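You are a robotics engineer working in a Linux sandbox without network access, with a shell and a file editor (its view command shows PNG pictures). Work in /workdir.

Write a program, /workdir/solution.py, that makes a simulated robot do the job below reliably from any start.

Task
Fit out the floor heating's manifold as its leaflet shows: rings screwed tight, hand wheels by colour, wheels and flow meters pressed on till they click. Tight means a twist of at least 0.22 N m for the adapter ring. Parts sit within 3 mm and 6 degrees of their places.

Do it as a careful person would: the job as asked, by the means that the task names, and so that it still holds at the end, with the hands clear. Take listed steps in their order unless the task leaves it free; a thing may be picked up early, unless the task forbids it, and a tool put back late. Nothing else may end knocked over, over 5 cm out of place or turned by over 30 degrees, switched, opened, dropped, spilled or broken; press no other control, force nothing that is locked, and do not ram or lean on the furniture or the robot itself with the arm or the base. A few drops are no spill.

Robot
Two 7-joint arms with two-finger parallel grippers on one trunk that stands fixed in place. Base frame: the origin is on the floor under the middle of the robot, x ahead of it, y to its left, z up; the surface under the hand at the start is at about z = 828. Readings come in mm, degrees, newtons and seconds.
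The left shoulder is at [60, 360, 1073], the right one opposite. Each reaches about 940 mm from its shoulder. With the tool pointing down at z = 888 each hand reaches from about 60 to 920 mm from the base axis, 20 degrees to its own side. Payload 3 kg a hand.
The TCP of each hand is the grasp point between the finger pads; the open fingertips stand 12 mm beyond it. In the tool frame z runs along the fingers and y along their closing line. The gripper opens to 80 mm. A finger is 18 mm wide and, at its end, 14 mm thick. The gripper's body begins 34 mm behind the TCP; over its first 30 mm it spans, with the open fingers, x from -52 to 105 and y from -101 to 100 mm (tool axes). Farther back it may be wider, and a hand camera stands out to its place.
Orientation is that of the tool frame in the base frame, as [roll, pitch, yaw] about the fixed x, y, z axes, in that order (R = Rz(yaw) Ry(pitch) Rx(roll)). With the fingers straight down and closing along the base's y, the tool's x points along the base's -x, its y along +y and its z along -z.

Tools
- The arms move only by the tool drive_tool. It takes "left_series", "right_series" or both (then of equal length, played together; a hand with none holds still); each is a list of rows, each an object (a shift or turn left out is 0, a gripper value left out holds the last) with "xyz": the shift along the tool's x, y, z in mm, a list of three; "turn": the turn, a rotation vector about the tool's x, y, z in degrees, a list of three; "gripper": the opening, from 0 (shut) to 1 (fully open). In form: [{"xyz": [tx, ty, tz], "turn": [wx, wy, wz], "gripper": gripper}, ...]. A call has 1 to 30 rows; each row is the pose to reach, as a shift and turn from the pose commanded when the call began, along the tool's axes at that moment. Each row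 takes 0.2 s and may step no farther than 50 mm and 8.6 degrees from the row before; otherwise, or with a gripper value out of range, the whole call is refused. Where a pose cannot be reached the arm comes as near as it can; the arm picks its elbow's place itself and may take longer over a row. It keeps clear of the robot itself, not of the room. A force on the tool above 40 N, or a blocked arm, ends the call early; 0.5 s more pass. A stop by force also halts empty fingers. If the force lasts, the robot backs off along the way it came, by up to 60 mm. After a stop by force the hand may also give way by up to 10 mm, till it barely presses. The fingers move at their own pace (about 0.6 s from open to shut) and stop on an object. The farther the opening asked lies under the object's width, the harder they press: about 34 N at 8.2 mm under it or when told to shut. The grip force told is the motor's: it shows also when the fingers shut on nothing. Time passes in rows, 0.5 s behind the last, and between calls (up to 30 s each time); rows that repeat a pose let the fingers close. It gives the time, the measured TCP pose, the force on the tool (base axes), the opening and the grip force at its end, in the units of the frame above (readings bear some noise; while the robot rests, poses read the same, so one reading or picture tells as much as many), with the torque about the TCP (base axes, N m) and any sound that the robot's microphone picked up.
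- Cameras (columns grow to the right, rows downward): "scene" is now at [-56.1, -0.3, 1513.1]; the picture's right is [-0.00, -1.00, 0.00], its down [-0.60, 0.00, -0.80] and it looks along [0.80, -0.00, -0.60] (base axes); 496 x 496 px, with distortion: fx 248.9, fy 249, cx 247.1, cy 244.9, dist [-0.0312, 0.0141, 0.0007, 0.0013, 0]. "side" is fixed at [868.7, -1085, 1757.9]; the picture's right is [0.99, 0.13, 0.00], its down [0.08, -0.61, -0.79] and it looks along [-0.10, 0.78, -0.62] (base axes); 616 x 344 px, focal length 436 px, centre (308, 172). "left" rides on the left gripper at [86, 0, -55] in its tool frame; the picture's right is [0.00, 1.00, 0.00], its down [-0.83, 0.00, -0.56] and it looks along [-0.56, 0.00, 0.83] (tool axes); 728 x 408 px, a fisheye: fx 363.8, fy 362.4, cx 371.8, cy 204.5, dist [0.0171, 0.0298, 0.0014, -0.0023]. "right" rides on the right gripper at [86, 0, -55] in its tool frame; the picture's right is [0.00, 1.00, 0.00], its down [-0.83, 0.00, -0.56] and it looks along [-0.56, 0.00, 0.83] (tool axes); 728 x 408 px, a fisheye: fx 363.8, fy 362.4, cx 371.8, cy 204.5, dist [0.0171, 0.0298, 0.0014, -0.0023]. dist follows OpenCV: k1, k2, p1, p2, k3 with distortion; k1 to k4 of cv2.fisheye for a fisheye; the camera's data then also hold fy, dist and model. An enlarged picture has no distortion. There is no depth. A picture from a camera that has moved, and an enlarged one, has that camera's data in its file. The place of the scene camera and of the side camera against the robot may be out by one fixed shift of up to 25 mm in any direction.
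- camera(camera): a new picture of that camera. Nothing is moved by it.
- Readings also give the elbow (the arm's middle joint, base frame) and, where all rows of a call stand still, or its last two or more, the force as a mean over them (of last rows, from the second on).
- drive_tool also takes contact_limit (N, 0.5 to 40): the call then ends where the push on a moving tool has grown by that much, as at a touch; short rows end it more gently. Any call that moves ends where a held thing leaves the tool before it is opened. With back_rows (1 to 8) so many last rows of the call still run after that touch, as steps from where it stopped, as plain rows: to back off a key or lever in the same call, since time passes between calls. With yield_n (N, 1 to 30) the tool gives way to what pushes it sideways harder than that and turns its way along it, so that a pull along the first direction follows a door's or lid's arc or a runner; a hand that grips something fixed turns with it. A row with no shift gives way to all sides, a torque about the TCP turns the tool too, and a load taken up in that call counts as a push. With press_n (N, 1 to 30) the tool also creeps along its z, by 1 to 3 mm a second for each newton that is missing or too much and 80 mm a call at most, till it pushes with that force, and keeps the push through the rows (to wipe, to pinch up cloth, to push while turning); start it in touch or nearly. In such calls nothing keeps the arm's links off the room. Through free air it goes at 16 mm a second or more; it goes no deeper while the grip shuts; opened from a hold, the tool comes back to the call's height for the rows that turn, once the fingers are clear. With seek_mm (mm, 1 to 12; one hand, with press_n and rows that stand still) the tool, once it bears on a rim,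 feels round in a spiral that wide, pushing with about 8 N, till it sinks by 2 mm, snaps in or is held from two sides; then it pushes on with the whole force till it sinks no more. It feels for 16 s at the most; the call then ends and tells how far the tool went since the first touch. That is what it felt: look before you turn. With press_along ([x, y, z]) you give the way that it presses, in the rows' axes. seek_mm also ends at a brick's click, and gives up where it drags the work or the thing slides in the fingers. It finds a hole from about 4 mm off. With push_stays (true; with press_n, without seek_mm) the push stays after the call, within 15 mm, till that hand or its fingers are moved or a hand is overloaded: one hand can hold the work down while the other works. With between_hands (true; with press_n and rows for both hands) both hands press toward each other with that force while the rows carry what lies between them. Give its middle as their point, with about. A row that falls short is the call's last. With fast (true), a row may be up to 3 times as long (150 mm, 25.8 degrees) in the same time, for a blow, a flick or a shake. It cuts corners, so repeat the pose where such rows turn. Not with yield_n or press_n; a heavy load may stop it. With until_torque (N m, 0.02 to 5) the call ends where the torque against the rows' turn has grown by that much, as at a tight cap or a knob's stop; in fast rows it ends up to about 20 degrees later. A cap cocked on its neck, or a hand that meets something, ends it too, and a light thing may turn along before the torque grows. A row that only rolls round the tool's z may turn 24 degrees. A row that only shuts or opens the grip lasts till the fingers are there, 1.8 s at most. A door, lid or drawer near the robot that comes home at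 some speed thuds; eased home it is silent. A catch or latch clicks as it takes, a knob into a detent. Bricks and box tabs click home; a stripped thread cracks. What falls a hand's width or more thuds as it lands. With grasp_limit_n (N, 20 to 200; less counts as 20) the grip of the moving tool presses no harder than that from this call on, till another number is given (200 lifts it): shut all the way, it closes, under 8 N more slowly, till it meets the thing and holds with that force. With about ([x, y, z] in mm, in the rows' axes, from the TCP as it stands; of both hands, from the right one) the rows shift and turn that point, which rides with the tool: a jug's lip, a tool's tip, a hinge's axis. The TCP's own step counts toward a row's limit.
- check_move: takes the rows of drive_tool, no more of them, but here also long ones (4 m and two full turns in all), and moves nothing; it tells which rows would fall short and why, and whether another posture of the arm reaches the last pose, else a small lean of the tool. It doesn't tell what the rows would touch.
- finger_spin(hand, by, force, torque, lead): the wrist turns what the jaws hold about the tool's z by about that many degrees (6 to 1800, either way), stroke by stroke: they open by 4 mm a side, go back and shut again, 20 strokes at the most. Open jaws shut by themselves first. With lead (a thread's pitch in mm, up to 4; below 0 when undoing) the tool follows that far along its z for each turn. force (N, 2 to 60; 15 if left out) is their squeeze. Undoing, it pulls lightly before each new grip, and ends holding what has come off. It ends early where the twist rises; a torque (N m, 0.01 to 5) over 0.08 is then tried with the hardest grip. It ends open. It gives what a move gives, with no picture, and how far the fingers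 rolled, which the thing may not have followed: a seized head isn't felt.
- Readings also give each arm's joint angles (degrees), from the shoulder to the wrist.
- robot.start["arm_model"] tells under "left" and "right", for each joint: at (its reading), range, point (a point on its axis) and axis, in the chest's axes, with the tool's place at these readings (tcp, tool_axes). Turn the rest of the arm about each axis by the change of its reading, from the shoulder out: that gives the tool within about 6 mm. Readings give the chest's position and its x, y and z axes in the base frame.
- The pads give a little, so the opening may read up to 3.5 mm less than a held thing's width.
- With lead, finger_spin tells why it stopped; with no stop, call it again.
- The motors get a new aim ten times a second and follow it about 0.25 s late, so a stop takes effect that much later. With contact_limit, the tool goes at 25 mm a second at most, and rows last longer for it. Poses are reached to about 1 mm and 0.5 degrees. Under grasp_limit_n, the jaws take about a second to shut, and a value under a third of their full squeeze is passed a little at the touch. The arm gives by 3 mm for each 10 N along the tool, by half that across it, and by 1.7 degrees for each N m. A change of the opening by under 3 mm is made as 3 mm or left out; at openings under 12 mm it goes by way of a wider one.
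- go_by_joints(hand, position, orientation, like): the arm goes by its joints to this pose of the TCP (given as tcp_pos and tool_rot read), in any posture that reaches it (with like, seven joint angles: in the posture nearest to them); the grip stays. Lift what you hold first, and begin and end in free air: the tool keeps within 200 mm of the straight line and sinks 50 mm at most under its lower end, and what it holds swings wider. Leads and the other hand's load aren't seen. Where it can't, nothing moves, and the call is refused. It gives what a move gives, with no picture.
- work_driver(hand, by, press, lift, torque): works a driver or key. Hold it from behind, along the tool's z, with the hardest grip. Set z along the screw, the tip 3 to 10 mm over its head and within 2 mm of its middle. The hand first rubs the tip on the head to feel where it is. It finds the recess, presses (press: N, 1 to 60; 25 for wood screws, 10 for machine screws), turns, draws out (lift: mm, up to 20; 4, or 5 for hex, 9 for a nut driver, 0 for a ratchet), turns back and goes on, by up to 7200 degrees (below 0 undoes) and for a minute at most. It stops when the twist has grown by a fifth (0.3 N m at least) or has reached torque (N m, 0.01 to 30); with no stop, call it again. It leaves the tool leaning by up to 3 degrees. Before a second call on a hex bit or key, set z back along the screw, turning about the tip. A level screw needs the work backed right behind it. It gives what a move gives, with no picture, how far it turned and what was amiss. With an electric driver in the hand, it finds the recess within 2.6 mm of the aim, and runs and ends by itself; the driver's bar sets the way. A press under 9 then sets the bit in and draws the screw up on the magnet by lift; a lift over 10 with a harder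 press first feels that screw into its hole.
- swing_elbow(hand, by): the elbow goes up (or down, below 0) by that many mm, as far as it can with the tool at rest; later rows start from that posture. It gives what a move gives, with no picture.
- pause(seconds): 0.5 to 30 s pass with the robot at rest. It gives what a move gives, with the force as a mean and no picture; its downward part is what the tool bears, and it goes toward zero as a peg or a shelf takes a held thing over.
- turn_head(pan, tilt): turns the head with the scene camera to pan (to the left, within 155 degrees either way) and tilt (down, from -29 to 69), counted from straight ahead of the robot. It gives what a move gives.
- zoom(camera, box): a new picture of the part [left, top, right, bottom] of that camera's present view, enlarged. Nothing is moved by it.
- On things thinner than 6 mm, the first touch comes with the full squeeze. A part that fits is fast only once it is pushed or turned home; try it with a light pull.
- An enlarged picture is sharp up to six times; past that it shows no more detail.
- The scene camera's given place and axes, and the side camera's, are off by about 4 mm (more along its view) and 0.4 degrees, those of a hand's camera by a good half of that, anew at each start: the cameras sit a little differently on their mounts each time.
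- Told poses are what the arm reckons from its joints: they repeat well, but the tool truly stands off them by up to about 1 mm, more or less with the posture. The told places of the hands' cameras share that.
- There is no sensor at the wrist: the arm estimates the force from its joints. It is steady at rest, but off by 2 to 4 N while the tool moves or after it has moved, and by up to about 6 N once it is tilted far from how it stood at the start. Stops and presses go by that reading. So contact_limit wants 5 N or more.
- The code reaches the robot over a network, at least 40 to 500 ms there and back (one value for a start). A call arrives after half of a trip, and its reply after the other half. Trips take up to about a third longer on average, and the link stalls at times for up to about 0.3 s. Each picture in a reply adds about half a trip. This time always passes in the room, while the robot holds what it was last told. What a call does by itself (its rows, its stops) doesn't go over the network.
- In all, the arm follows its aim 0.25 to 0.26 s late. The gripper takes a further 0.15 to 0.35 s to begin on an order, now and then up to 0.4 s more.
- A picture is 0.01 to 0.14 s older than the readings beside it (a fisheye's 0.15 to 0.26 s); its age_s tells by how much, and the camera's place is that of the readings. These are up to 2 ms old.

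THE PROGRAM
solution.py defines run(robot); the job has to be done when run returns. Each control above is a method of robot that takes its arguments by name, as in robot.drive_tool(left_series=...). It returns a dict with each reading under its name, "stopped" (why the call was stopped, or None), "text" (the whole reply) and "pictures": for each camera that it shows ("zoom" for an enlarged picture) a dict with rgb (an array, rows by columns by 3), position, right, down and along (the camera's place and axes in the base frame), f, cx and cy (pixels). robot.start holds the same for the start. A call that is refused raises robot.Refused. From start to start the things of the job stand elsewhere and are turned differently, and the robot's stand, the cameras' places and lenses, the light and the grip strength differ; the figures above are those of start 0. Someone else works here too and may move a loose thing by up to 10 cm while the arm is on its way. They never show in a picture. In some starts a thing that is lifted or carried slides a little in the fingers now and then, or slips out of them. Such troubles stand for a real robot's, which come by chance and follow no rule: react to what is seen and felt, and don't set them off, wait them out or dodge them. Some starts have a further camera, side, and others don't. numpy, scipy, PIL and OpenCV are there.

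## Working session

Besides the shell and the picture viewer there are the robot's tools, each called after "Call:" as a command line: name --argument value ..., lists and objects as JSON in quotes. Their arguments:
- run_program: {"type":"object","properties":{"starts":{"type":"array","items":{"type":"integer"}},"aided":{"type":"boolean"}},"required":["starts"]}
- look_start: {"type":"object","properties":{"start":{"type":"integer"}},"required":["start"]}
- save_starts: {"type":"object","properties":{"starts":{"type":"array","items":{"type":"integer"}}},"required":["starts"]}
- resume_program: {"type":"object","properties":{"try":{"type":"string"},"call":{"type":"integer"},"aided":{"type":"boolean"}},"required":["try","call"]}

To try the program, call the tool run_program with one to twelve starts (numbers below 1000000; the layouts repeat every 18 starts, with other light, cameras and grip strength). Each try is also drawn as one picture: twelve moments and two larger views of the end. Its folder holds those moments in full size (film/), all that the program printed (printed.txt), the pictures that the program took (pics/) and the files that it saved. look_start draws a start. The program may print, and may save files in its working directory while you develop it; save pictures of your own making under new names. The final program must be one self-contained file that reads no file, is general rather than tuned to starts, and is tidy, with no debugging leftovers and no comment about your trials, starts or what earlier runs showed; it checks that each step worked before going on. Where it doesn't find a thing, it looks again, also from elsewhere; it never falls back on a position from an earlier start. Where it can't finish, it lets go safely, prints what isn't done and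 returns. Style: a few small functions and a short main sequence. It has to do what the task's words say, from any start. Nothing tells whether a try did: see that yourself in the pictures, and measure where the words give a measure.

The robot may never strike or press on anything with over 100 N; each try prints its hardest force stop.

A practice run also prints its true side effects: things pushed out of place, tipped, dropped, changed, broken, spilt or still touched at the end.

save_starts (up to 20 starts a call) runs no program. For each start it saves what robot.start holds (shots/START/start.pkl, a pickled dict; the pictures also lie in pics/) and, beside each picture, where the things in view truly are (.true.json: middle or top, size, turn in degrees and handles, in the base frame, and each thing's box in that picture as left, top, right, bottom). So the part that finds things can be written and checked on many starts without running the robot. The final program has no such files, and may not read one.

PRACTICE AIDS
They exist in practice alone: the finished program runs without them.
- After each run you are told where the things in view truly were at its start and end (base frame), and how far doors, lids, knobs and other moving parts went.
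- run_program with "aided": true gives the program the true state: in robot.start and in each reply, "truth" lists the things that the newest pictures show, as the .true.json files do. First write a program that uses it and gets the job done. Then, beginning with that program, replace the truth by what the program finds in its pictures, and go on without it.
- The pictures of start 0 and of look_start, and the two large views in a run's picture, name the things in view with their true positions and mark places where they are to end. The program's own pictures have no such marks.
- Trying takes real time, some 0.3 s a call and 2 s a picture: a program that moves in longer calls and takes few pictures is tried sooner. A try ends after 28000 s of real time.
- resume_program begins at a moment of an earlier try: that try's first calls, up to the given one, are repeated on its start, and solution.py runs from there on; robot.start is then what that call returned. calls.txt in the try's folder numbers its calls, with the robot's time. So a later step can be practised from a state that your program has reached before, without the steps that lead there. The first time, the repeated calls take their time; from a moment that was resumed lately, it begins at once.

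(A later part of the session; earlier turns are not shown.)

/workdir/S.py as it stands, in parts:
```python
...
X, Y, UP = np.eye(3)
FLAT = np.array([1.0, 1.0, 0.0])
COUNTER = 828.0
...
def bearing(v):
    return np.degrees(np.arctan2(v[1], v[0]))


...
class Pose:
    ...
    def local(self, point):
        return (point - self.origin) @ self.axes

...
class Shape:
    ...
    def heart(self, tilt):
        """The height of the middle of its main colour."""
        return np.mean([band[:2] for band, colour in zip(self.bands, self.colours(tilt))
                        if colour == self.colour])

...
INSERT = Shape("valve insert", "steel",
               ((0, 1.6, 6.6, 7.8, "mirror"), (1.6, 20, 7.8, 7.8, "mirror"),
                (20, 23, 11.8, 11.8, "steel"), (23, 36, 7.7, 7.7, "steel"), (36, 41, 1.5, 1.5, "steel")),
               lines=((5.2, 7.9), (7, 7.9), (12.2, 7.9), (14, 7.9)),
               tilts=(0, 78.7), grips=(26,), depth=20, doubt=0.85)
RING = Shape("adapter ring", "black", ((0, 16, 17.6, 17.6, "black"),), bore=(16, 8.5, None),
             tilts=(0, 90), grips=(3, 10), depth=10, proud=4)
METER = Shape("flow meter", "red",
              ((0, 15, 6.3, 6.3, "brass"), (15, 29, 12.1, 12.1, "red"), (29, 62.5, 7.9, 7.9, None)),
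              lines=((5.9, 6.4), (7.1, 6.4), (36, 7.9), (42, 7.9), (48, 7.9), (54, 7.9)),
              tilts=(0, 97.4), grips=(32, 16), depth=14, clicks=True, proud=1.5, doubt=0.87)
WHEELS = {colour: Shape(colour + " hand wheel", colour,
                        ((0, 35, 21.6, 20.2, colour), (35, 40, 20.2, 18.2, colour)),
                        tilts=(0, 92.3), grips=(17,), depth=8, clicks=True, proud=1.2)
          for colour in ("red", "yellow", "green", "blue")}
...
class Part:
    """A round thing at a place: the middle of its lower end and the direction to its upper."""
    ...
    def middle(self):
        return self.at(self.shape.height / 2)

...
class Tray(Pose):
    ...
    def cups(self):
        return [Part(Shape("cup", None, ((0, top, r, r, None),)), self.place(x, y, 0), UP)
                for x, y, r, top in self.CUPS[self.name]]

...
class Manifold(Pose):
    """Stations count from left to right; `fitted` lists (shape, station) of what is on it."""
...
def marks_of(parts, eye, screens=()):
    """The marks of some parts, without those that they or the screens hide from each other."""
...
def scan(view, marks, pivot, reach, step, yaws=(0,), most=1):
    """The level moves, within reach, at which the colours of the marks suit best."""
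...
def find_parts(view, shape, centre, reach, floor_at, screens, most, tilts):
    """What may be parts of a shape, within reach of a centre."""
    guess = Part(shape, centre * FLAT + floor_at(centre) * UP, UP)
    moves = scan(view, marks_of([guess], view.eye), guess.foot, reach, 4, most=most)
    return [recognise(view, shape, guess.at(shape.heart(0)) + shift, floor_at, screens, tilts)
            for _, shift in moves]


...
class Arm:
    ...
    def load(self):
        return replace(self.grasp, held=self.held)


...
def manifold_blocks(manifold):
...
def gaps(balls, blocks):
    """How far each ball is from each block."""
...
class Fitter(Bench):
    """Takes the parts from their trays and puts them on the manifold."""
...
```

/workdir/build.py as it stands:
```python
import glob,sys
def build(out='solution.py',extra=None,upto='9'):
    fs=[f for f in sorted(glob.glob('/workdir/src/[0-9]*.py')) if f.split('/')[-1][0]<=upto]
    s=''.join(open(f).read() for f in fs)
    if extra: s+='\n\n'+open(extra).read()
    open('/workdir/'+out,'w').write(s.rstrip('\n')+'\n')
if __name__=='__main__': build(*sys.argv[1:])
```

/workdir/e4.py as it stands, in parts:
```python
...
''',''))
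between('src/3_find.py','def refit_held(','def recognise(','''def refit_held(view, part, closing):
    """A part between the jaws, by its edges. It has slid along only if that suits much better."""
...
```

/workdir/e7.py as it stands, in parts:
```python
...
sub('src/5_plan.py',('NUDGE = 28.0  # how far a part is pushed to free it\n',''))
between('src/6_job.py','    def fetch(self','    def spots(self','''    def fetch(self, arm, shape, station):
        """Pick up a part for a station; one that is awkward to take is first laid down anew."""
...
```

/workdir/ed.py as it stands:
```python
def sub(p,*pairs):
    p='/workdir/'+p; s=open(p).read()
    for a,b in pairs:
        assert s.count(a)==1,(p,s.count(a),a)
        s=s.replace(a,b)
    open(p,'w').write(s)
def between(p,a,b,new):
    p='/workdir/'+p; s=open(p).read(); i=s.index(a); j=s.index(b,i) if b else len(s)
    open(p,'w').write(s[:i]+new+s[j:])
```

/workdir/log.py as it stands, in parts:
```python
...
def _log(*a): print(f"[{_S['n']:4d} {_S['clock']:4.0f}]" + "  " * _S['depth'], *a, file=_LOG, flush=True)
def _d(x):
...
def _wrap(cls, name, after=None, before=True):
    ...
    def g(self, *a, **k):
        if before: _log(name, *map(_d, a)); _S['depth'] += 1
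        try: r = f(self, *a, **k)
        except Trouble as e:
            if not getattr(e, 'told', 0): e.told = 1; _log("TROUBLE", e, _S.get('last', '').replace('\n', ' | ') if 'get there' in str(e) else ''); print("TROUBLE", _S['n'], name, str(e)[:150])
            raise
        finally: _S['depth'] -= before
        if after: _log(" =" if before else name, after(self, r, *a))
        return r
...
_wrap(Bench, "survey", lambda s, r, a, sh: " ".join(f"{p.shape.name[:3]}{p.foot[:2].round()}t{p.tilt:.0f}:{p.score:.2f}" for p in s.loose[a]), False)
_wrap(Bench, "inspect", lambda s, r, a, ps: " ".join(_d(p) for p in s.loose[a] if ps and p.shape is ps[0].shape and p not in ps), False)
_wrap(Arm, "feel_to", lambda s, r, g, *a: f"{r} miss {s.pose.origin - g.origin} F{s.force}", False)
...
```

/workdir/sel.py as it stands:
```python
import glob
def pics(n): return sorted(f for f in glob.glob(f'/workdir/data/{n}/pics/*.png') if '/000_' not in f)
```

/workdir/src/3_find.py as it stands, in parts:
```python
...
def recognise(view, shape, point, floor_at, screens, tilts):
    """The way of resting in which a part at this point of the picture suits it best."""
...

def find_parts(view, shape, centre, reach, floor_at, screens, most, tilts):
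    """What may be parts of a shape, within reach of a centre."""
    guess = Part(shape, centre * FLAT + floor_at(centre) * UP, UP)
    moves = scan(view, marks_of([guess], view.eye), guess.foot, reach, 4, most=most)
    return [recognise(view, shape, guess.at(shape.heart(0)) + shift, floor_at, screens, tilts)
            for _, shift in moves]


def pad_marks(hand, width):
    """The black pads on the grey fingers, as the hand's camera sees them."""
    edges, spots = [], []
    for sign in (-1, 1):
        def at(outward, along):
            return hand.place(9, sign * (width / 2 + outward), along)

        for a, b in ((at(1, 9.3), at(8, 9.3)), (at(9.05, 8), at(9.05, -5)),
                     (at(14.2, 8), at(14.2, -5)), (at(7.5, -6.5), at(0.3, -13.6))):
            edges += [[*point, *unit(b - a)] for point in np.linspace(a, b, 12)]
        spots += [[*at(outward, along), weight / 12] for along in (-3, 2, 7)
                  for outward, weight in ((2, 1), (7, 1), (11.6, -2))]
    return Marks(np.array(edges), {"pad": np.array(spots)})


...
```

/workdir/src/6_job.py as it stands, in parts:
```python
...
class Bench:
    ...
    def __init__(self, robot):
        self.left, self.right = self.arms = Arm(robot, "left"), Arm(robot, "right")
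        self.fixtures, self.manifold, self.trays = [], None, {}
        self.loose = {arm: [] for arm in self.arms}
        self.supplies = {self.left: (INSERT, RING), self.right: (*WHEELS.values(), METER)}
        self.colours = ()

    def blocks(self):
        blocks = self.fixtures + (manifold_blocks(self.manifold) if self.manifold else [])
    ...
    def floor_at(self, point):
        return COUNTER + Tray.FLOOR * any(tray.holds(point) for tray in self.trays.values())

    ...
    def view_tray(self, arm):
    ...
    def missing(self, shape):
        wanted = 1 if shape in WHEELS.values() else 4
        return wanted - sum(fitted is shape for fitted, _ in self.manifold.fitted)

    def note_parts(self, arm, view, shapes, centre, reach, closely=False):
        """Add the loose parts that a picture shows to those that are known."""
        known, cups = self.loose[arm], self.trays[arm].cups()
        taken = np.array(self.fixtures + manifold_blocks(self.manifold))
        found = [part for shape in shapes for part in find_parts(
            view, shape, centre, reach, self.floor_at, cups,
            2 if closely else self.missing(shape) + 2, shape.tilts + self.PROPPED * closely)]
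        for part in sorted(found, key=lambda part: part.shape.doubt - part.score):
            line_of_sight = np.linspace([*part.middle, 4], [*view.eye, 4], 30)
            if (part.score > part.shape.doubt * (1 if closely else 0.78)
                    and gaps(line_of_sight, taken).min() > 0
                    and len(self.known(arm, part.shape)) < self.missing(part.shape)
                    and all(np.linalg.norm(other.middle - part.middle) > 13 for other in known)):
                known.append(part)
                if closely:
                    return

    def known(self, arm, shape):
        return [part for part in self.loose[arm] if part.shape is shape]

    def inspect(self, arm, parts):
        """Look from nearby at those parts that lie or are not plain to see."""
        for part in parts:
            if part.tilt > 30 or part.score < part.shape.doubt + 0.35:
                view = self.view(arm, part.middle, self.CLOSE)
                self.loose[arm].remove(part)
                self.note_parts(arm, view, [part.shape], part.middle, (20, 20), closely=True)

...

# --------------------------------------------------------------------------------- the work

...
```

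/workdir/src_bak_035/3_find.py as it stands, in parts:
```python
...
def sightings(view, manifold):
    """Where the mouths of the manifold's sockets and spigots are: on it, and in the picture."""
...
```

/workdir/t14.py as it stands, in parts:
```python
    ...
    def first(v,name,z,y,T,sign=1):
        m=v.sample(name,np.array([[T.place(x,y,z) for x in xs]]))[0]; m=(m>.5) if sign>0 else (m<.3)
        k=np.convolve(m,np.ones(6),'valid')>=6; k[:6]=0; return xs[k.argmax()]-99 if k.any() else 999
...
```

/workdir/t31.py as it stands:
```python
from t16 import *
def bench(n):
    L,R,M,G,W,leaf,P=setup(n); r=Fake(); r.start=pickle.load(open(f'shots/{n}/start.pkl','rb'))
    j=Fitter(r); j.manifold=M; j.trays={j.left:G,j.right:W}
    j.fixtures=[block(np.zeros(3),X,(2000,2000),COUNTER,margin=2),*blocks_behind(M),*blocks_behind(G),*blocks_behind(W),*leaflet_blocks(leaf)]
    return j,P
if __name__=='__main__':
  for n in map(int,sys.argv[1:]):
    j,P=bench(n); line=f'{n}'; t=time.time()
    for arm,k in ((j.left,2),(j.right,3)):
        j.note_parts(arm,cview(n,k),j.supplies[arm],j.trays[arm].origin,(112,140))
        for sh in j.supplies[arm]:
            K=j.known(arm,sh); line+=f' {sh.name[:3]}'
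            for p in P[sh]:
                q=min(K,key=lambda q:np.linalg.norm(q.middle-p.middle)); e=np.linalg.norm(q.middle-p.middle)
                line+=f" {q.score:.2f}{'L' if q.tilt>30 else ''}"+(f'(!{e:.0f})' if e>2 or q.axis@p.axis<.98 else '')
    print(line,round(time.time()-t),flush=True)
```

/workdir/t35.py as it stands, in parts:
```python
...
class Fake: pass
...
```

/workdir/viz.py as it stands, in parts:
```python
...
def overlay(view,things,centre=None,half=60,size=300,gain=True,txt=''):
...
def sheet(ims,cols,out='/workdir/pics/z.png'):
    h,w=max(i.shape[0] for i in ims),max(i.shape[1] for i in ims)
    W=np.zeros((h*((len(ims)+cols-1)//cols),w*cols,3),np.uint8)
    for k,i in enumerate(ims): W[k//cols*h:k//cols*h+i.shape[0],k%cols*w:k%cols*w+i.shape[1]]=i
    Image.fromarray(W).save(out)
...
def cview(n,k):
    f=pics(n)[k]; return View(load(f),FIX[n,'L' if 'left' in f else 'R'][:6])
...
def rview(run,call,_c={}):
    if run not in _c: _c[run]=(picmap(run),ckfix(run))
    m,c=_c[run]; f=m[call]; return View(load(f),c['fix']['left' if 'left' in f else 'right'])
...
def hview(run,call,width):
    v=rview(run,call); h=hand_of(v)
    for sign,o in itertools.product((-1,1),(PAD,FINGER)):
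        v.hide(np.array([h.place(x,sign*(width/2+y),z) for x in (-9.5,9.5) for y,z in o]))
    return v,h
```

View /workdir/pics/z.png

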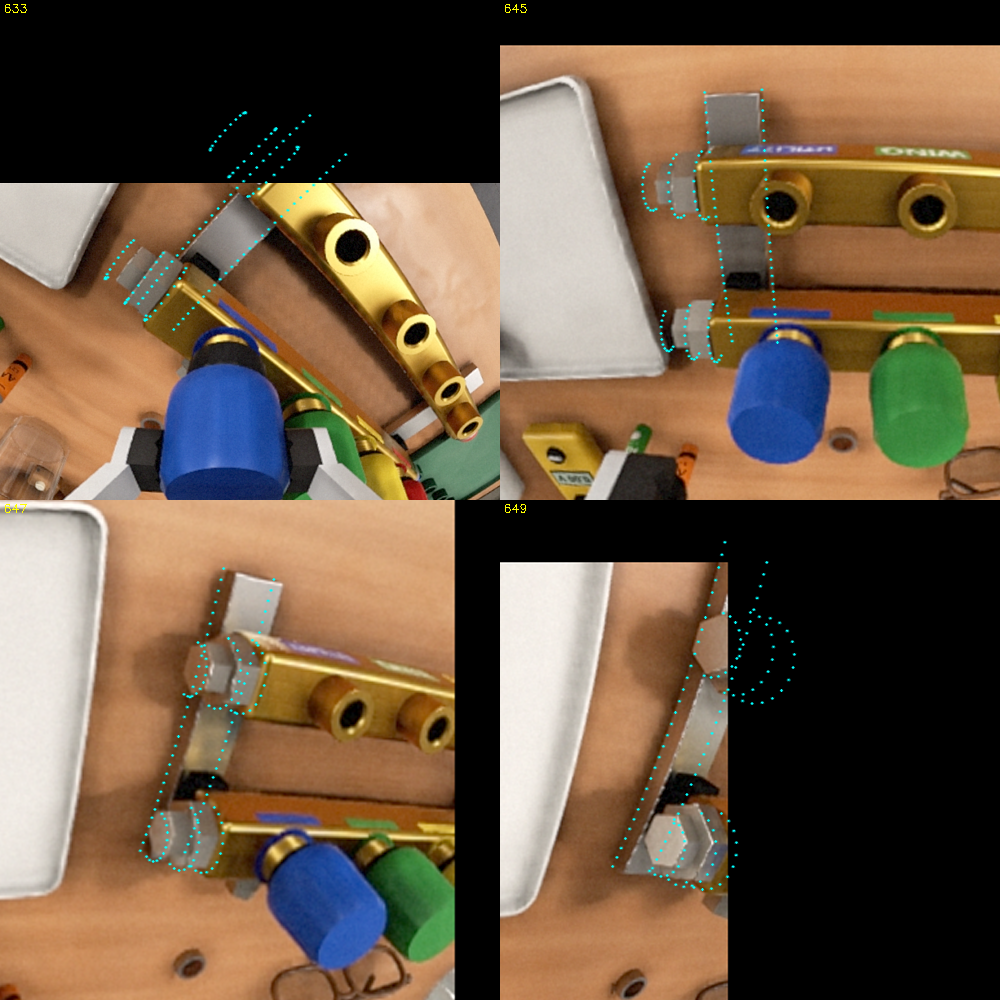

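```bash
cd /workdir && cp runs/035_start70/ck_157.pkl runs/036_start70/ && python3 - <<'E'
from viz import *
R='036_start70'
ims=[overlay(rview(R,k),[],np.array([787,245,840.]),70,250,txt=str(k)) for k in (164,177,179,181,183,185,187,189,191,193,195,318,320,322,328)]
sheet(ims,5)
E
```

```text
(no output)
```

View /workdir/pics/z.png

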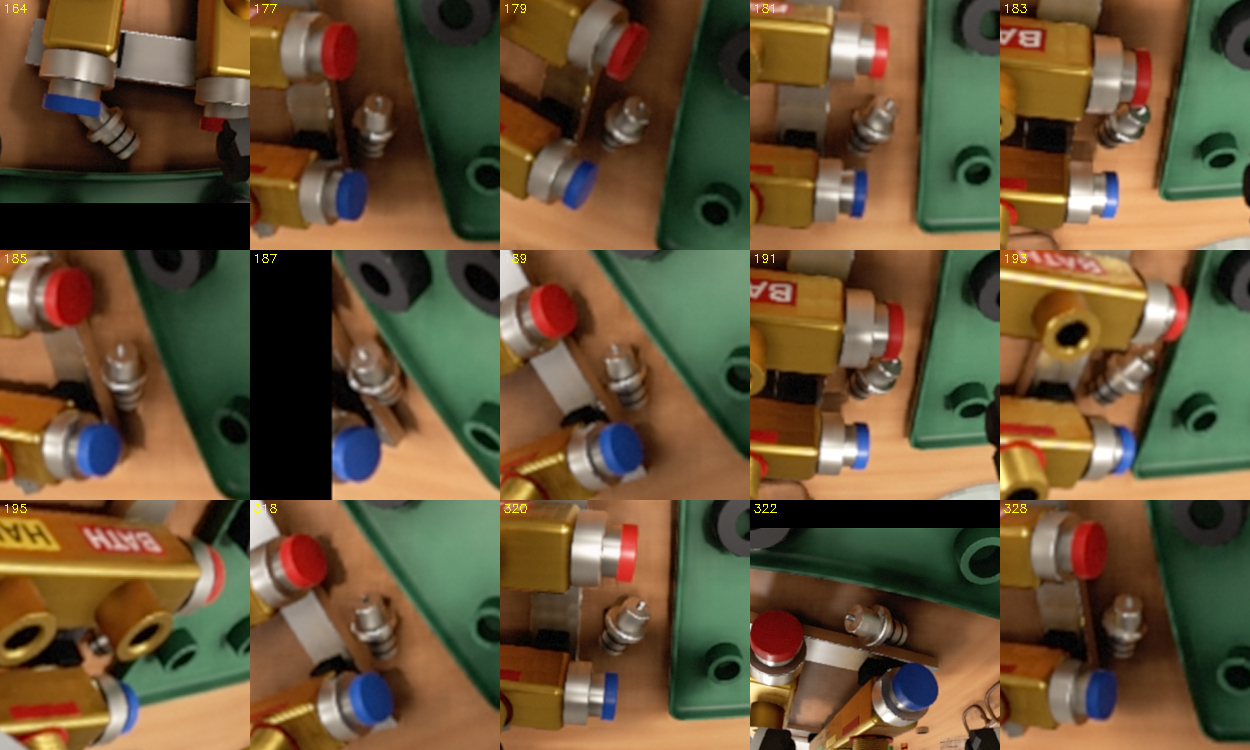

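```bash
cd /workdir && cat > t51.py <<'E'
from t31 import *
def job(R,ck):
    c=pickle.load(open(f'runs/{R}/{ck}','rb'))
    r=Fake(); r.start=c['start']; j=Fitter(r); vars(j).update(c['plain']); SH={s.name:s for s in (INSERT,RING,METER,*WHEELS.values())}
    j.manifold=Manifold(*c['m'],fitted=tuple((SH[n],k) for n,k in c['fitted']))
    for a in j.arms: o,ax,col=c['trays'][a.side]; j.trays[a]=Tray(o,ax,name=col)
    return j
if __name__=='__main__':
  R='036_start70'; j=job(R,'ck_157.pkl'); T=j.trays[j.left]; true=np.array([787,245,840.])
  taken=np.array(j.fixtures+manifold_blocks(j.manifold))
  for k in (177,179,181,183,185,187,189,191,193,195,318,320):
    v,h=hview(R,k,80); c=v.eye+v.axes[2]*(836-v.eye[2])/v.axes[2][2]
    F=find_parts(v,INSERT,true,(130,170),j.floor_at,T.cups(),12,INSERT.tilts)
    s=''
    for i,p in enumerate(F):
        los=gaps(np.linspace([*p.middle,4],[*v.eye,4],30),taken).min(); e=np.linalg.norm(p.middle-true)
        s+=f" {'*' if e<15 else ''}{p.score:.2f}{'x' if los<0 else ''}"+(f'(e{e:.0f} t{p.tilt:.0f} b{bearing(p.axis):.0f})' if e<15 else '')
    print(k,v.eye.round(),s)
E
python3 t51.py
```

```text
177 [ 636.  403. 1105.]  0.99x 1.01x 0.83 *0.62(e1 t79 b153)
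179 [ 597.  348. 1105.]  1.06x 0.97x *0.64(e1 t79 b149)
181 [ 636.  232. 1105.]  1.09x 1.00x 0.77 *0.59(e2 t79 b155) 0.46
183 [ 590.  217. 1015.]  1.07x 1.02x *0.72x(e2 t79 b151) 0.82x 0.54x
185 [ 636.  532. 1104.]  1.07x 0.91x 0.74 *0.59(e4 t79 b113)
187 [ 586.  599. 1016.]  *1.06(e3 t79 b133)
189 [ 729.  456. 1105.]  0.90x 1.00 1.16x 0.62x 0.51 *0.63(e5 t79 b104) 0.43 0.50 0.50 0.36 0.30 0.24
191 [ 590.  216. 1007.]  1.11x 1.07x *0.55x(e1 t79 b150) 0.81x 0.52x
193 [ 586.   72. 1106.]  1.04x 0.82x 0.71 *0.69(e10 t0 b0) 0.68x 0.43 0.47
195 [ 559.  -24. 1016.]  0.82x 0.71 0.62x 1.05x 0.55x 0.51x
318 [ 729.  457. 1105.]  0.92x 0.99 1.10x 0.67x *0.69(e5 t79 b103) 0.51 0.54 0.41 0.53 0.76 0.43 0.22
320 [ 675.  247. 1005.]  1.03x 0.97 1.00x *0.91(e1 t79 b151) 0.56 0.45
```

```bash
cd /workdir && cat > t52.py <<'E'
from t51 import *
R='036_start70'; j=job(R,'ck_157.pkl'); T=j.trays[j.left]; true=np.array([787,245,840.])
taken=np.array(j.fixtures+manifold_blocks(j.manifold)); ims=[]
for k in (177,181,189,193,195,318,320):
    v,h=hview(R,k,80)
    for p in find_parts(v,INSERT,true,(130,170),j.floor_at,T.cups(),12,INSERT.tilts):
        los=gaps(np.linspace([*p.middle,4],[*v.eye,4],30),taken).min()
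        if los>0 and p.score>.55: ims.append(overlay(v,[p],p.middle,45,230,txt=f'{k} s{p.score:.2f} los{los:.0f}\n{j.manifold.local(p.middle).round()}'))
sheet(ims,6)
E
python3 t52.py
```

```text
(no output)
```

View /workdir/pics/z.png

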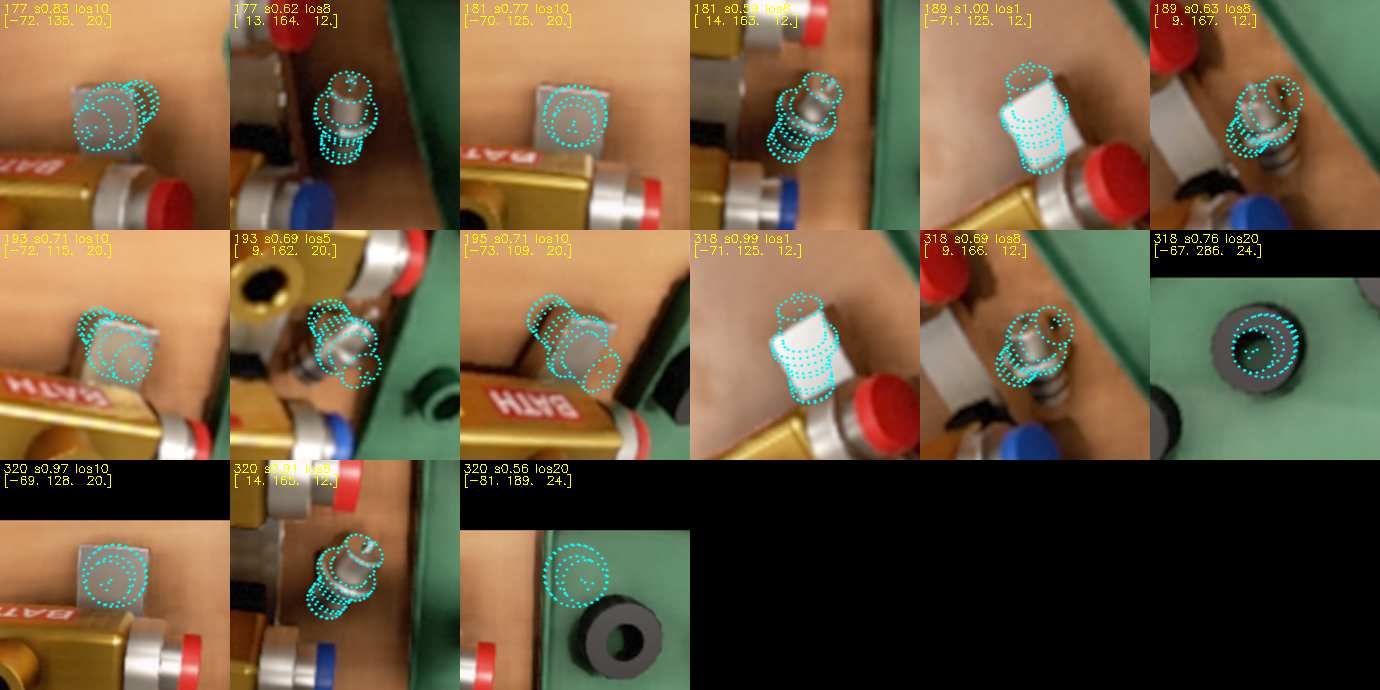

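```bash
cd /workdir && cat > e9.py <<'E'
from ed import *
between('src/3_find.py','def find_parts','def pad_marks','''def glimpses(view, shape, centre, reach):
    """Points within reach of a centre at which the colours suggest a part, the likeliest first."""
    guess = Part(shape, centre, UP)
    moves = scan(view, marks_of([guess], view.eye), centre, reach, 4, most=20)
    return [guess.at(shape.heart(0)) + shift for _, shift in moves]


''')
between('src/6_job.py','    def note_parts','    def known(self','''    def sightings(self, arm, view, shape, centre, reach, most, tilts):
        """What may be loose parts in a picture, leaving out the manifold and other things."""
        def bare(point):
            floor = point + (view.eye - point) * (COUNTER + 3 - point[2]) / (view.eye - point)[2]
            return gaps(np.linspace([*floor, 2], [*view.eye, 2], 60), solids).min() > 0

        solids = np.array(self.fixtures + manifold_blocks(self.manifold))
        points = glimpses(view, shape, centre * FLAT + self.floor_at(centre) * UP, reach)
        return [recognise(view, shape, point, self.floor_at, self.trays[arm].cups(), tilts)
                for point in list(filter(bare, points))[:most]]

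    def note_parts(self, arm, parts, leniency, most):
        """Add the likelier of the parts to those that are known, up to so many of each shape."""
        for part in sorted(parts, key=lambda part: part.shape.doubt - part.score):
            if (part.score > leniency * part.shape.doubt
                    and len(self.known(arm, part.shape)) < most(part.shape)
                    and all(np.linalg.norm(other.middle - part.middle) > 13
                            for other in self.loose[arm])):
                self.loose[arm].append(part)

''')
between('src/6_job.py','    def inspect(self','# --------------------------------------------------------------------------------- the work','''    def inspect(self, arm, shape):
        """Look from nearby at those parts that lie or are not plain to see."""
        parts = self.known(arm, shape)
        for part in parts:
            if part.tilt > 30 or part.score < shape.doubt + 0.35:
                view = self.view(arm, part.middle, self.CLOSE)
                self.loose[arm].remove(part)
                seen = self.sightings(arm, view, shape, part.middle, (20, 20), 2, self.PROPPED)
                self.note_parts(arm, seen, 1, lambda _: len(parts))

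    def survey(self, arm, shape):
        """The loose parts of a shape: in their tray, or else anywhere about it."""
        view, centre = self.view_tray(arm), self.trays[arm].origin
        self.loose[arm], inward = [], -np.sign(arm.chain.shoulder[1]) * Y
        seen = [part for kind in filter(self.missing, self.supplies[arm]) for part in
                self.sightings(arm, view, kind, centre, (112, 140), self.missing(kind) + 2)]
        self.note_parts(arm, seen, 0.78, self.missing)
        self.inspect(arm, shape)
        for shift in (-50 * X, 170 * inward, -130 * inward, 80 * X, 330 * inward - 50 * X):
            if not self.known(arm, shape):
                point = centre + shift + self.chance.uniform(-40, 40, 3) * FLAT
                with suppress(Trouble):
                    view = self.view(arm, point, self.FAR - 30, self.chance.uniform(-30, 30))
                    seen = self.sightings(arm, view, shape, point, (130, 170), 4)
                    self.note_parts(arm, seen, 0.6, lambda _: 3)
                    self.inspect(arm, shape)
        return self.known(arm, shape)


''')
sub('src/6_job.py',('reach, most, tilts):\n        """What may','reach, most, odd_tilts=()):\n        """What may'),
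('self.trays[arm].cups(), tilts)','self.trays[arm].cups(), shape.tilts + odd_tilts)'),
('        self.colours = ()\n','        self.colours = ()\n        self.chance = np.random.default_rng(0)  # so that a second search looks from elsewhere\n'))
sub('log.py',('''_wrap(Bench, "inspect", lambda s, r, a, ps: " ".join(_d(p) for p in s.loose[a] if ps and p.shape is ps[0].shape and p not in ps), False)''',
'''_wrap(Bench, "sightings", lambda s, r, a, v, sh, c, reach, *x: " ".join(f"{p.shape.name[:3]}{p.middle[:2].round()}t{p.tilt:.0f}b{bearing(p.axis):.0f}:{p.score:.2f}" for p in r) + f" r{reach[0]}", False)'''),
('''        if after: _log(''','''        if after and not (name == 'sightings' and a[4][0] == 112): _log('''))
E
python3 e9.py && cat > t53.py <<'E'
from t51 import *
R='036_start70'; j=job(R,'ck_157.pkl'); T=j.trays[j.left]; true=np.array([787,245,840.])
for k in (177,179,181,183,185,187,189,191,193,195,318,320):
    v,h=hview(R,k,80)
    F=j.sightings(j.left,v,INSERT,true,(130,170),4); s=''
    for i,p in enumerate(F):
        e=np.linalg.norm(p.middle-true)
        s+=f" {'*' if e<15 else ''}{p.score:.2f}"+(f'(e{e:.0f} t{p.tilt:.0f} b{bearing(p.axis):.0f})' if e<15 else f'{j.manifold.local(p.middle)[:2].round()}')
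    print(k,v.eye.round(),s)
E
python3 t53.py; python3 - <<'E'
from ed import *
sub('t31.py',("j.note_parts(arm,cview(n,k),j.supplies[arm],j.trays[arm].origin,(112,140))","v=cview(n,k); j.note_parts(arm,[p for sh in j.supplies[arm] for p in j.sightings(arm,v,sh,j.trays[arm].origin,(112,140),j.missing(sh)+2)],.78,j.missing)"))
E
python3 t31.py $(seq 0 17)
```

```text
177 [ 636.  403. 1105.]  *0.62(e1 t79 b153)
179 [ 597.  348. 1105.] 
181 [ 636.  232. 1105.]  *0.59(e2 t79 b155) 0.46[-86. 191.]
183 [ 590.  217. 1015.]  *0.72(e2 t79 b151)
185 [ 636.  532. 1104.] 
187 [ 586.  599. 1016.] 
189 [ 729.  456. 1105.]  0.51[-97.   1.] *0.63(e5 t79 b104) 0.43[-46. 256.] 0.50[-82. 202.]
191 [ 590.  216. 1007.]  *0.55(e1 t79 b150)
193 [ 586.   72. 1106.]  *0.69(e10 t0 b0) 0.43[-63. 283.] 0.47[-59. 222.]
195 [ 559.  -24. 1016.]  0.71[-73. 109.]
318 [ 729.  457. 1105.]  *0.69(e5 t79 b103) 0.51[-97.   0.] 0.54[-80. 202.] 0.41[-47. 256.]
320 [ 675.  247. 1005.]  *0.91(e1 t79 b151) 0.56[-81. 189.] 0.45[-63. 216.]
0 val 1.60 1.57 1.45 1.26 ada 2.05 1.99 1.98 1.95 red 1.93 yel 1.80 gre 1.95 blu 1.82 flo 1.70 1.30L 1.22L 1.22L 3
1 val 1.52 1.49 1.43 1.33 ada 2.02 2.02 1.99 1.91 red 1.87 yel 1.83 gre 1.98 blu 1.96 flo 1.54 1.40L 1.27L 1.20L 2
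2 val 1.43 1.39 1.34 1.01 ada 2.08 2.03 1.98 1.98 red 1.93 yel 1.86 gre 1.94 blu 1.93 flo 1.45 1.48 1.48 1.10L 2
3 val 1.52 1.54 1.51 1.21 ada 2.10 2.09 2.07 1.99 red 1.92 yel 1.71 gre 1.96 blu 1.97 flo 1.56 1.40 1.12L 1.07L(!2) 2
4 val 1.66 1.55 1.41 1.29 ada 2.03 2.04 1.97 1.72 red 1.90 yel 1.83 gre 1.99 blu 1.83 flo 1.17L(!3) 1.00L 1.17L 0.98L 3
5 val 1.66 1.79 1.29 1.19 ada 2.14 2.10 2.08 2.04 red 1.84 yel 1.81 gre 1.95 blu 1.86 flo 1.56 1.53 1.35L 1.05L 3
6 val 1.50 1.36 1.41 1.27 ada 2.06 2.02 1.98 1.83 red 1.79 yel 1.78 gre 1.92 blu 1.91 flo 1.60 1.56 1.22L 1.09L 2
7 val 1.59 1.52 1.36 1.39 ada 2.05 2.01 2.00 1.93 red 1.90 yel 1.80 gre 1.96 blu 1.93 flo 1.37 1.45 1.25L 1.28 2
8 val 1.52 1.52 1.42 1.33 ada 1.90 1.82 1.80 1.76 red 1.86 yel 1.87 gre 1.90 blu 1.89 flo 1.43 1.18L 1.10L 1.01L 3
9 val 1.73 1.53 1.49 1.37 ada 2.07 2.06 2.04 1.87 red 1.92 yel 1.83 gre 1.93 blu 1.90 flo 1.51 1.32L 1.24L 1.20L 2
10 val 1.57 1.45 1.31 1.18 ada 2.07 2.05 2.01 1.92 red 1.86 yel 1.80 gre 1.80 blu 1.85 flo 1.52 1.58 1.43 1.10L 2
11 val 1.52 1.44 1.39 1.52(!68) ada 2.12 2.07 2.05 2.01 red 1.94 yel 1.89 gre 1.85 blu 1.86 flo 1.47(!2) 1.53 1.21 0.96L 2
12 val 1.58 1.44 1.49 1.32 ada 2.01 2.01 1.92 1.89 red 1.95 yel 1.76 gre 1.97 blu 1.91 flo 1.53 1.57 1.27L 1.30 3
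13 val 1.64 1.57 1.50 1.37 ada 1.97 1.95 1.92 1.84 red 1.86 yel 1.74 gre 1.90 blu 1.86 flo 1.40 1.37 1.34 0.98L 2
14 val 1.86 1.63 1.38 1.22 ada 2.08 2.04 2.01 1.98 red 1.88 yel 1.80 gre 1.95 blu 1.94 flo 1.51 1.29L 1.29L 1.22L 2
15 val 1.61 1.54 1.52 1.41 ada 2.09 2.04 2.01 1.92 red 1.90 yel 1.84 gre 1.97 blu 1.93 flo 1.49 1.35L 1.19L 1.32L 2
16 val 1.36 1.37 1.38 1.09 ada 2.16 2.10 2.09 2.05 red 1.88 yel 1.82 gre 1.98 blu 1.88 flo 1.61 1.64 1.44 1.16L 2
17 val 1.80 1.42 1.07 1.12 ada 2.07 2.00 1.98 1.82 red 1.91 yel 1.80 gre 1.94 blu 1.95 flo 1.62 1.56 1.46L 1.20L 2
```

```bash
cd /workdir && python3 - <<'E'
from t31 import *
j,P=bench(11); v=cview(11,2); T=j.trays[j.left]
solids=np.array(j.fixtures+manifold_blocks(j.manifold))
for p in glimpses(v,INSERT,T.origin+4*UP,(112,140))[:6]:
    fl=p+(v.eye-p)*(COUNTER+3-p[2])/(v.eye-p)[2]; g=gaps(np.linspace([*fl,2],[*v.eye,2],60),solids).min(0)
    print(T.local(p),T.local(fl),g.min(),g.argmin(),solids[g.argmin()])
print([T.local(p.foot) for p in P[INSERT]],T.local(v.eye))
sheet([overlay(v,P[INSERT],None,size=728)],1)
E
```

```text
[ 7.99 -8.01 33.83] [28.   -6.63  3.  ] 1.0 0 [   0.    0.    1.    0. 2000. 2000.    0.  828.    2.    0.]
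[28.06 51.97 33.83] [50.75 61.39  3.  ] 1.0 0 [   0.    0.    1.    0. 2000. 2000.    0.  828.    2.    0.]
[  11.89 -104.01   33.83] [  32.42 -115.49    3.  ] 1.0 0 [   0.    0.    1.    0. 2000. 2000.    0.  828.    2.    0.]
[  79.88 -108.09   33.83] [ 109.52 -120.11    3.  ] -6.071892283033151 1 [964.   -59.74   1.    -0.02 200.   197.5    0.   878.    12.     0.  ]
[array([  11.25, -102.71,    4.  ]), array([ 6.42, -8.7 ,  4.  ]), array([28.35, 51.33,  4.  ]), array([  79.22, -109.82,    4.  ])] [-141.41  -18.34  264.05]
```

View /workdir/pics/z.png

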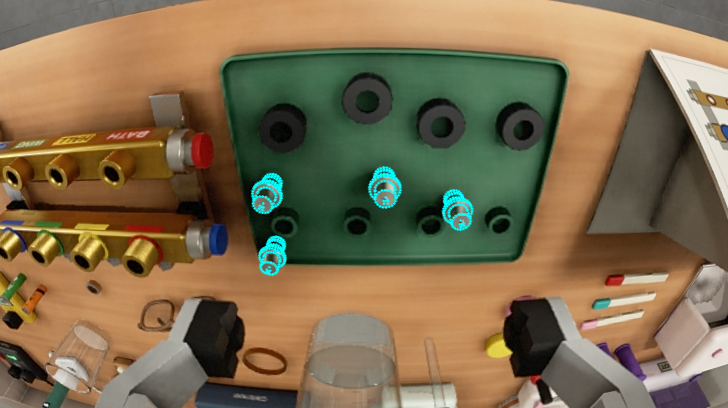

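```bash
cd /workdir && python3 - <<'E'
from ed import *
sub('src/6_job.py',('''            floor = point + (view.eye - point) * (COUNTER + 3 - point[2]) / (view.eye - point)[2]
            return gaps(np.linspace([*floor, 2], [*view.eye, 2], 60), solids).min() > 0
''','''            if self.floor_at(point) == COUNTER:
                point = point + (view.eye - point) * (COUNTER + 3 - point[2]) / (view.eye - point)[2]
            return gaps(np.linspace([*point, 2], [*view.eye, 2], 60), solids).min() > 0
'''))
E
python3 t31.py $(seq 0 17) | grep '!'; echo '{}' > opt.json; python3 build.py solution.py log.py
```

```text
3 val 1.52 1.54 1.51 1.21 ada 2.10 2.09 2.07 1.99 red 1.92 yel 1.71 gre 1.96 blu 1.97 flo 1.56 1.40 1.12L 1.07L(!2) 2
4 val 1.66 1.55 1.41 1.29 ada 2.03 2.04 1.97 1.72 red 1.90 yel 1.83 gre 1.99 blu 1.83 flo 1.17L(!3) 1.00L 1.17L 0.98L 3
11 val 1.52 1.44 1.39 1.15 ada 2.12 2.07 2.05 2.01 red 1.94 yel 1.89 gre 1.85 blu 1.86 flo 1.47(!2) 1.53 1.21 0.96L 2
```

Call:
run_program --starts '[80,76]'

```text
start 80: the program ran to its end; ended at 1391 s after 837 calls; force stops 0; side effects: none; picture: runs/037_start80/film.png
truly, at the start (base frame, mm): heating manifold middle [805.0, 80.0, 868.0], turned -91.0 degrees; valve insert middle [844.0, 519.0, 852.0], turned -68.0 degrees; valve insert middle [841.0, 457.0, 852.0], turned -146.0 degrees; valve insert middle [758.0, 494.0, 852.0], turned 166.0 degrees; valve insert middle [834.0, 320.0, 852.0], turned 155.0 degrees; adapter ring middle [711.0, 497.0, 840.0], turned -90.0 degrees; red hand wheel middle [699.0, -154.0, 852.0], turned -5.0 degrees; flow meter middle [813.0, -294.0, 863.0], turned -92.0 degrees; adapter ring middle [710.0, 433.0, 840.0], turned -90.0 degrees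; yellow hand wheel middle [819.0, -229.0, 852.0], turned -92.0 degrees; flow meter middle [830.0, -350.0, 844.0], turned -161.0 degrees; adapter ring middle [710.0, 369.0, 840.0], turned -90.0 degrees; green hand wheel middle [745.0, -231.0, 852.0], turned -44.0 degrees; flow meter middle [685.0, -252.0, 844.0], turned 44.0 degrees; adapter ring middle [710.0, 305.0, 840.0], turned -90.0 degrees; blue hand wheel middle [782.0, -146.0, 852.0], turned -74.0 degrees
truly, at the end (base frame, mm): heating manifold middle [760.0, 84.0, 868.0], turned -92.0 degrees; valve insert middle [805.0, 175.0, 908.0], turned -56.0 degrees; valve insert middle [801.0, 51.0, 908.0], turned -168.0 degrees; valve insert middle [803.0, 113.0, 908.0], turned 106.0 degrees; valve insert middle [800.0, -11.0, 908.0], turned 136.0 degrees; adapter ring middle [801.0, 51.0, 908.0], turned 166.0 degrees; red hand wheel middle [805.0, 175.0, 927.0], turned 98.0 degrees; flow meter middle [727.0, 178.0, 909.0], turned -62.0 degrees; adapter ring middle [799.0, -11.0, 908.0], turned -135.0 degrees; yellow hand wheel middle [803.0, 113.0, 927.0], turned -18.0 degrees; flow meter middle [721.0, -8.0, 909.0], turned 168.0 degrees; adapter ring middle [803.0, 113.0, 908.0], turned 172.0 degrees; green hand wheel middle [801.0, 51.0, 927.0], turned -17.0 degrees; flow meter middle [723.0, 54.0, 909.0], turned -130.0 degrees; adapter ring middle [805.0, 175.0, 908.0], turned -48.0 degrees; blue hand wheel middle [799.0, -11.0, 927.0], turned -47.0 degrees
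TROUBLE 192 pick the fingers have not got the adapter ring
real 2095 cpu 74 sim 1390.7

start 76: the program ran to its end; ended at 1514 s after 909 calls; force stops 0; side effects: none; picture: runs/037_start76/film.png
truly, at the start (base frame, mm): heating manifold middle [698.0, 78.0, 868.0], turned -90.0 degrees; valve insert middle [738.0, 453.0, 852.0], turned 51.0 degrees; valve insert middle [673.0, 406.0, 852.0], turned -31.0 degrees; valve insert middle [751.0, 317.0, 852.0], turned 59.0 degrees; valve insert middle [712.0, 294.0, 852.0], turned -90.0 degrees; adapter ring middle [661.0, 480.0, 840.0], turned -62.0 degrees; red hand wheel middle [615.0, -146.0, 852.0], turned -90.0 degrees; flow meter middle [747.0, -302.0, 844.0], turned -11.0 degrees; adapter ring middle [618.0, 421.0, 840.0], turned -90.0 degrees; yellow hand wheel middle [718.0, -220.0, 852.0], turned -90.0 degrees; flow meter middle [716.0, -349.0, 844.0], turned 65.0 degrees; adapter ring middle [619.0, 357.0, 840.0], turned -90.0 degrees; green hand wheel middle [614.0, -219.0, 852.0], turned -90.0 degrees; flow meter middle [586.0, -278.0, 844.0], turned 116.0 degrees; adapter ring middle [656.0, 296.0, 840.0], turned -179.0 degrees; blue hand wheel middle [719.0, -147.0, 852.0], turned -90.0 degrees
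truly, at the end (base frame, mm): heating manifold middle [697.0, 79.0, 868.0], turned -89.0 degrees; valve insert middle [738.0, 173.0, 908.0], turned 102.0 degrees; valve insert middle [739.0, 49.0, 908.0], turned -52.0 degrees; valve insert middle [740.0, -13.0, 908.0], turned 39.0 degrees; valve insert middle [739.0, 111.0, 908.0], turned -102.0 degrees; adapter ring middle [737.0, 173.0, 908.0], turned -143.0 degrees; red hand wheel middle [737.0, 173.0, 927.0], turned -50.0 degrees; flow meter middle [661.0, 48.0, 909.0], turned 145.0 degrees; adapter ring middle [739.0, 49.0, 908.0], turned -121.0 degrees; yellow hand wheel middle [738.0, 111.0, 927.0], turned -50.0 degrees; flow meter middle [660.0, 110.0, 909.0], turned -135.0 degrees; adapter ring middle [740.0, -13.0, 908.0], turned -90.0 degrees; green hand wheel middle [739.0, 49.0, 927.0], turned -62.0 degrees; flow meter middle [662.0, -14.0, 909.0], turned -150.0 degrees; adapter ring middle [738.0, 111.0, 908.0], turned -148.0 degrees; blue hand wheel middle [740.0, -13.0, 927.0], turned -62.0 degrees
TROUBLE 117 pick the valve insert is no longer where it was
TROUBLE 716 pick the fingers have not got the flow meter
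real 2271 cpu 106 sim 1514.3
```

```bash
cd /workdir && grep -B7 -A12 TROUBLE runs/037_start80/log.txt | cut -c1-220; echo ------; grep -B8 -A14 "TROUBLE" runs/037_start76/log.txt | cut -c1-220; grep -h "calibrate" runs/037*/log.txt
```

```text
[ 180  280] fit adapter ring 3
[ 182  283]   survey ada[710. 368.]t0:2.04 ada[710. 433.]t0:2.02 ada[710. 496.]t0:1.97 ada[709. 305.]t0:1.94
[ 182  283]   pick left <opt 1.2 at [709.6 368.4 848.6] h-0 lean12 span35+16>
[ 184  287]     see/pick d[0.5 0.1 0. ] turn 0.0 s1.97
[ 188  293]     feel_to False miss [ 0.1 -0.4  0.4] F[-0.4  0.1  0.4]
[ 191  297]     set_jaws 0 w0.0 F[-0.4 -1.   0.1]
[ 192  299]     set_jaws 51 w51.0 F[-0.4 -1.1  0.2]
[ 192  299]     TROUBLE the fingers have not got the adapter ring 
[ 193  300] fit adapter ring 3
[ 195  302]   survey ada[710. 432.]t0:2.03 ada[710. 496.]t0:2.00 ada[710. 304.]t0:1.95 ada[774. 402.]t0:1.91
[ 195  302]   pick left <opt 1.2 at [710.2 432.2 848.6] h-0 lean12 span35+16>
[ 197  306]     see/pick d[0.5 0.  0. ] turn 0.0 s1.99
[ 200  311]     feel_to False miss [ 0.1 -0.5 -0. ] F[ 0.  -0.7  0.5]
[ 203  315]     set_jaws 0 w34.5 F[ 0.4 -0.8 -0.1]
[ 204  316]   put_in left 3
[ 204  316]     choose fit the adapter ring <opt 1.1 at [803.4 -10.2 920.6] h-30 lean12 span35+10>
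[ 206  320]     view_manifold <[762.4  82.9 828. ] y-0.2 s1.74>
[ 206  320]     see/held d[ 0.3 -0.2 -0.1] foot[ 0.  -0.  -0.1] turn 1.8 s0.96
[ 206  320]     choose fit the adapter ring <opt 0.4 at [803.4 -10.  920.7] h-30 lean14 span35+10>
[ 211  328]     feel_to False miss [-0.6 -0.3  0. ] F[-2.  -0.7  1.3]
------
[ 110  166]   set_jaws 31 w31.3 F[ 0.5 -0.6  0.4]
[ 113  170]   view_manifold <[697.3  78.6 828. ] y0.3 s1.78>
[ 113  170]   see/confirm d[-1.1 -0.1  0. ] turn 0.0 s1.43
[ 113  170] -- done step 5
[ 113  170] fit valve insert 0
[ 115  173]   survey ada[660. 480.]t0:1.77 ada[618. 422.]t0:1.71 val[736. 453.]t0:1.35 ada[618. 358.]t0:1.59 ada[655. 296.]t0:1.55
[ 115  173]   pick left <opt 0.4 at [736.1 452.5 871.6] h-24 lean12 span15+16>
[ 117  178]     see/pick d[2.8 0.3 0. ] turn 0.0 s0.02
[ 117  178]     TROUBLE the valve insert is no longer where it was 
[ 118  180] fit valve insert 0
[ 122  185]   sightings val[645. 444.]t79b-168:1.01 r20
[ 122  185]   survey ada[660. 480.]t0:1.71 ada[611. 419.]t0:1.65 ada[618. 357.]t0:1.64 ada[655. 296.]t0:1.57 val[664. 448.]t79:1.01
[ 122  185]   pick left <opt 2.4 at [639.9 441.4 850.2] h27 lean25 span23+14>
[ 124  190]     see/pick d[-0.2  0.5  0. ] turn 12.4 s0.71
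[ 128  196]     feel_to False miss [-0.4 -0.3 -0.3] F[0.1 0.6 2.9]
[ 132  201]     set_jaws 0 w22.6 F[0.9 0.5 3. ]
[ 133  203]   lay_down left left
[ 135  206]     see/held d[-0.2 -0.  -0. ] foot[-0.3  0.  -0.2] turn 0.6 s0.41
[ 135  206]     choose lay the valve insert down <opt 1.8 at [655.7 418.2 850.2] h19 lean26 span23+10>
[ 138  214]     feel_to False miss [0.5 0.3 2.6] F[1.3 1.1 5. ]
[ 140  217]     set_jaws 37 w37.4 F[-0.6 -0.1  1.9]
[ 145  224]   sightings val[659. 427.]t79b9:1.00 r20
[ 145  224]   survey ada[660. 480.]t0:1.83 ada[611. 419.]t0:1.71 ada[618. 358.]t0:1.61 ada[655. 296.]t0:1.49 val[639. 423.]t79:1.00
--
[ 705 1174]   sightings flo[ 717. -349.]t97b10:1.33 r20
[ 707 1177]   sightings flo[ 586. -279.]t97b60:1.18 r20
[ 707 1177]   survey flo[ 752. -271.]t97:1.25 flo[ 686. -355.]t97:1.33 flo[ 570. -306.]t97:1.18
[ 707 1177]   pick right <opt 3.4 at [ 578.4 -292.   853.8] h60 lean25 span24+14>
[ 709 1184]     see/pick d[2.1 1.8 0. ] turn 0.2 s1.51
[ 711 1188]     feel_to False miss [ 0.  -0.   1.3] F[-1.3 -1.1  4.2]
[ 715 1198]     set_jaws 0 w28.0 F[-4.8  2.5 13.1]
[ 716 1200]     set_jaws 38 w38.2 F[-1.   0.7  0.2]
[ 716 1200]     TROUBLE the fingers have not got the flow meter 
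[ 717 1201] fit flow meter 1
[ 721 1208]   sightings flo[ 721. -354.]t97b14:1.38 r20
[ 723 1210]   sightings flo[ 749. -302.]t97b-96:1.23 r20
[ 725 1214]   sightings flo[ 593. -281.]t97b61:1.24 r20
[ 725 1214]   survey flo[ 691. -362.]t97:1.38 flo[ 752. -272.]t97:1.23 flo[ 578. -308.]t97:1.24
[ 725 1214]   pick right <opt 2.0 at [ 716.5 -356.6  847.5] h-1 lean0 span27+14>
[ 727 1218]     see/pick d[0.  0.5 0. ] turn 0.7 s1.44
[ 731 1224]     feel_to False miss [-0.6 -0.2 -0.1] F[-1.4  0.7  1.1]
[ 733 1232]     set_jaws 0 w26.4 F[-1.3 -1.4  1.5]
[ 734 1233]   lay_down right right
[ 736 1235]     see/held d[0.4 0.  0.3] foot[0.4 0.  0.2] turn -0.1 s0.14
[ 736 1235]     choose lay the flow meter down <opt 4.3 at [ 670.9 -216.3  847.2] h89 lean0 span27+10>
[ 739 1244]     feel_to True miss [-0.2 -0.3  4. ] F[-1.8 -0.7 -0.2]
[ 741 1247]     set_jaws 41 w40.9 F[-1.  -1.4  0. ]
[  11   23] calibrate [-0.8 -1.1 -0.3]
[  22   41] calibrate [-1.2 -0.  -0.6]
[  11   24] calibrate [-1.  -1.   4.4]
[  22   43] calibrate [ 0.8  1.5 -2.4]
```

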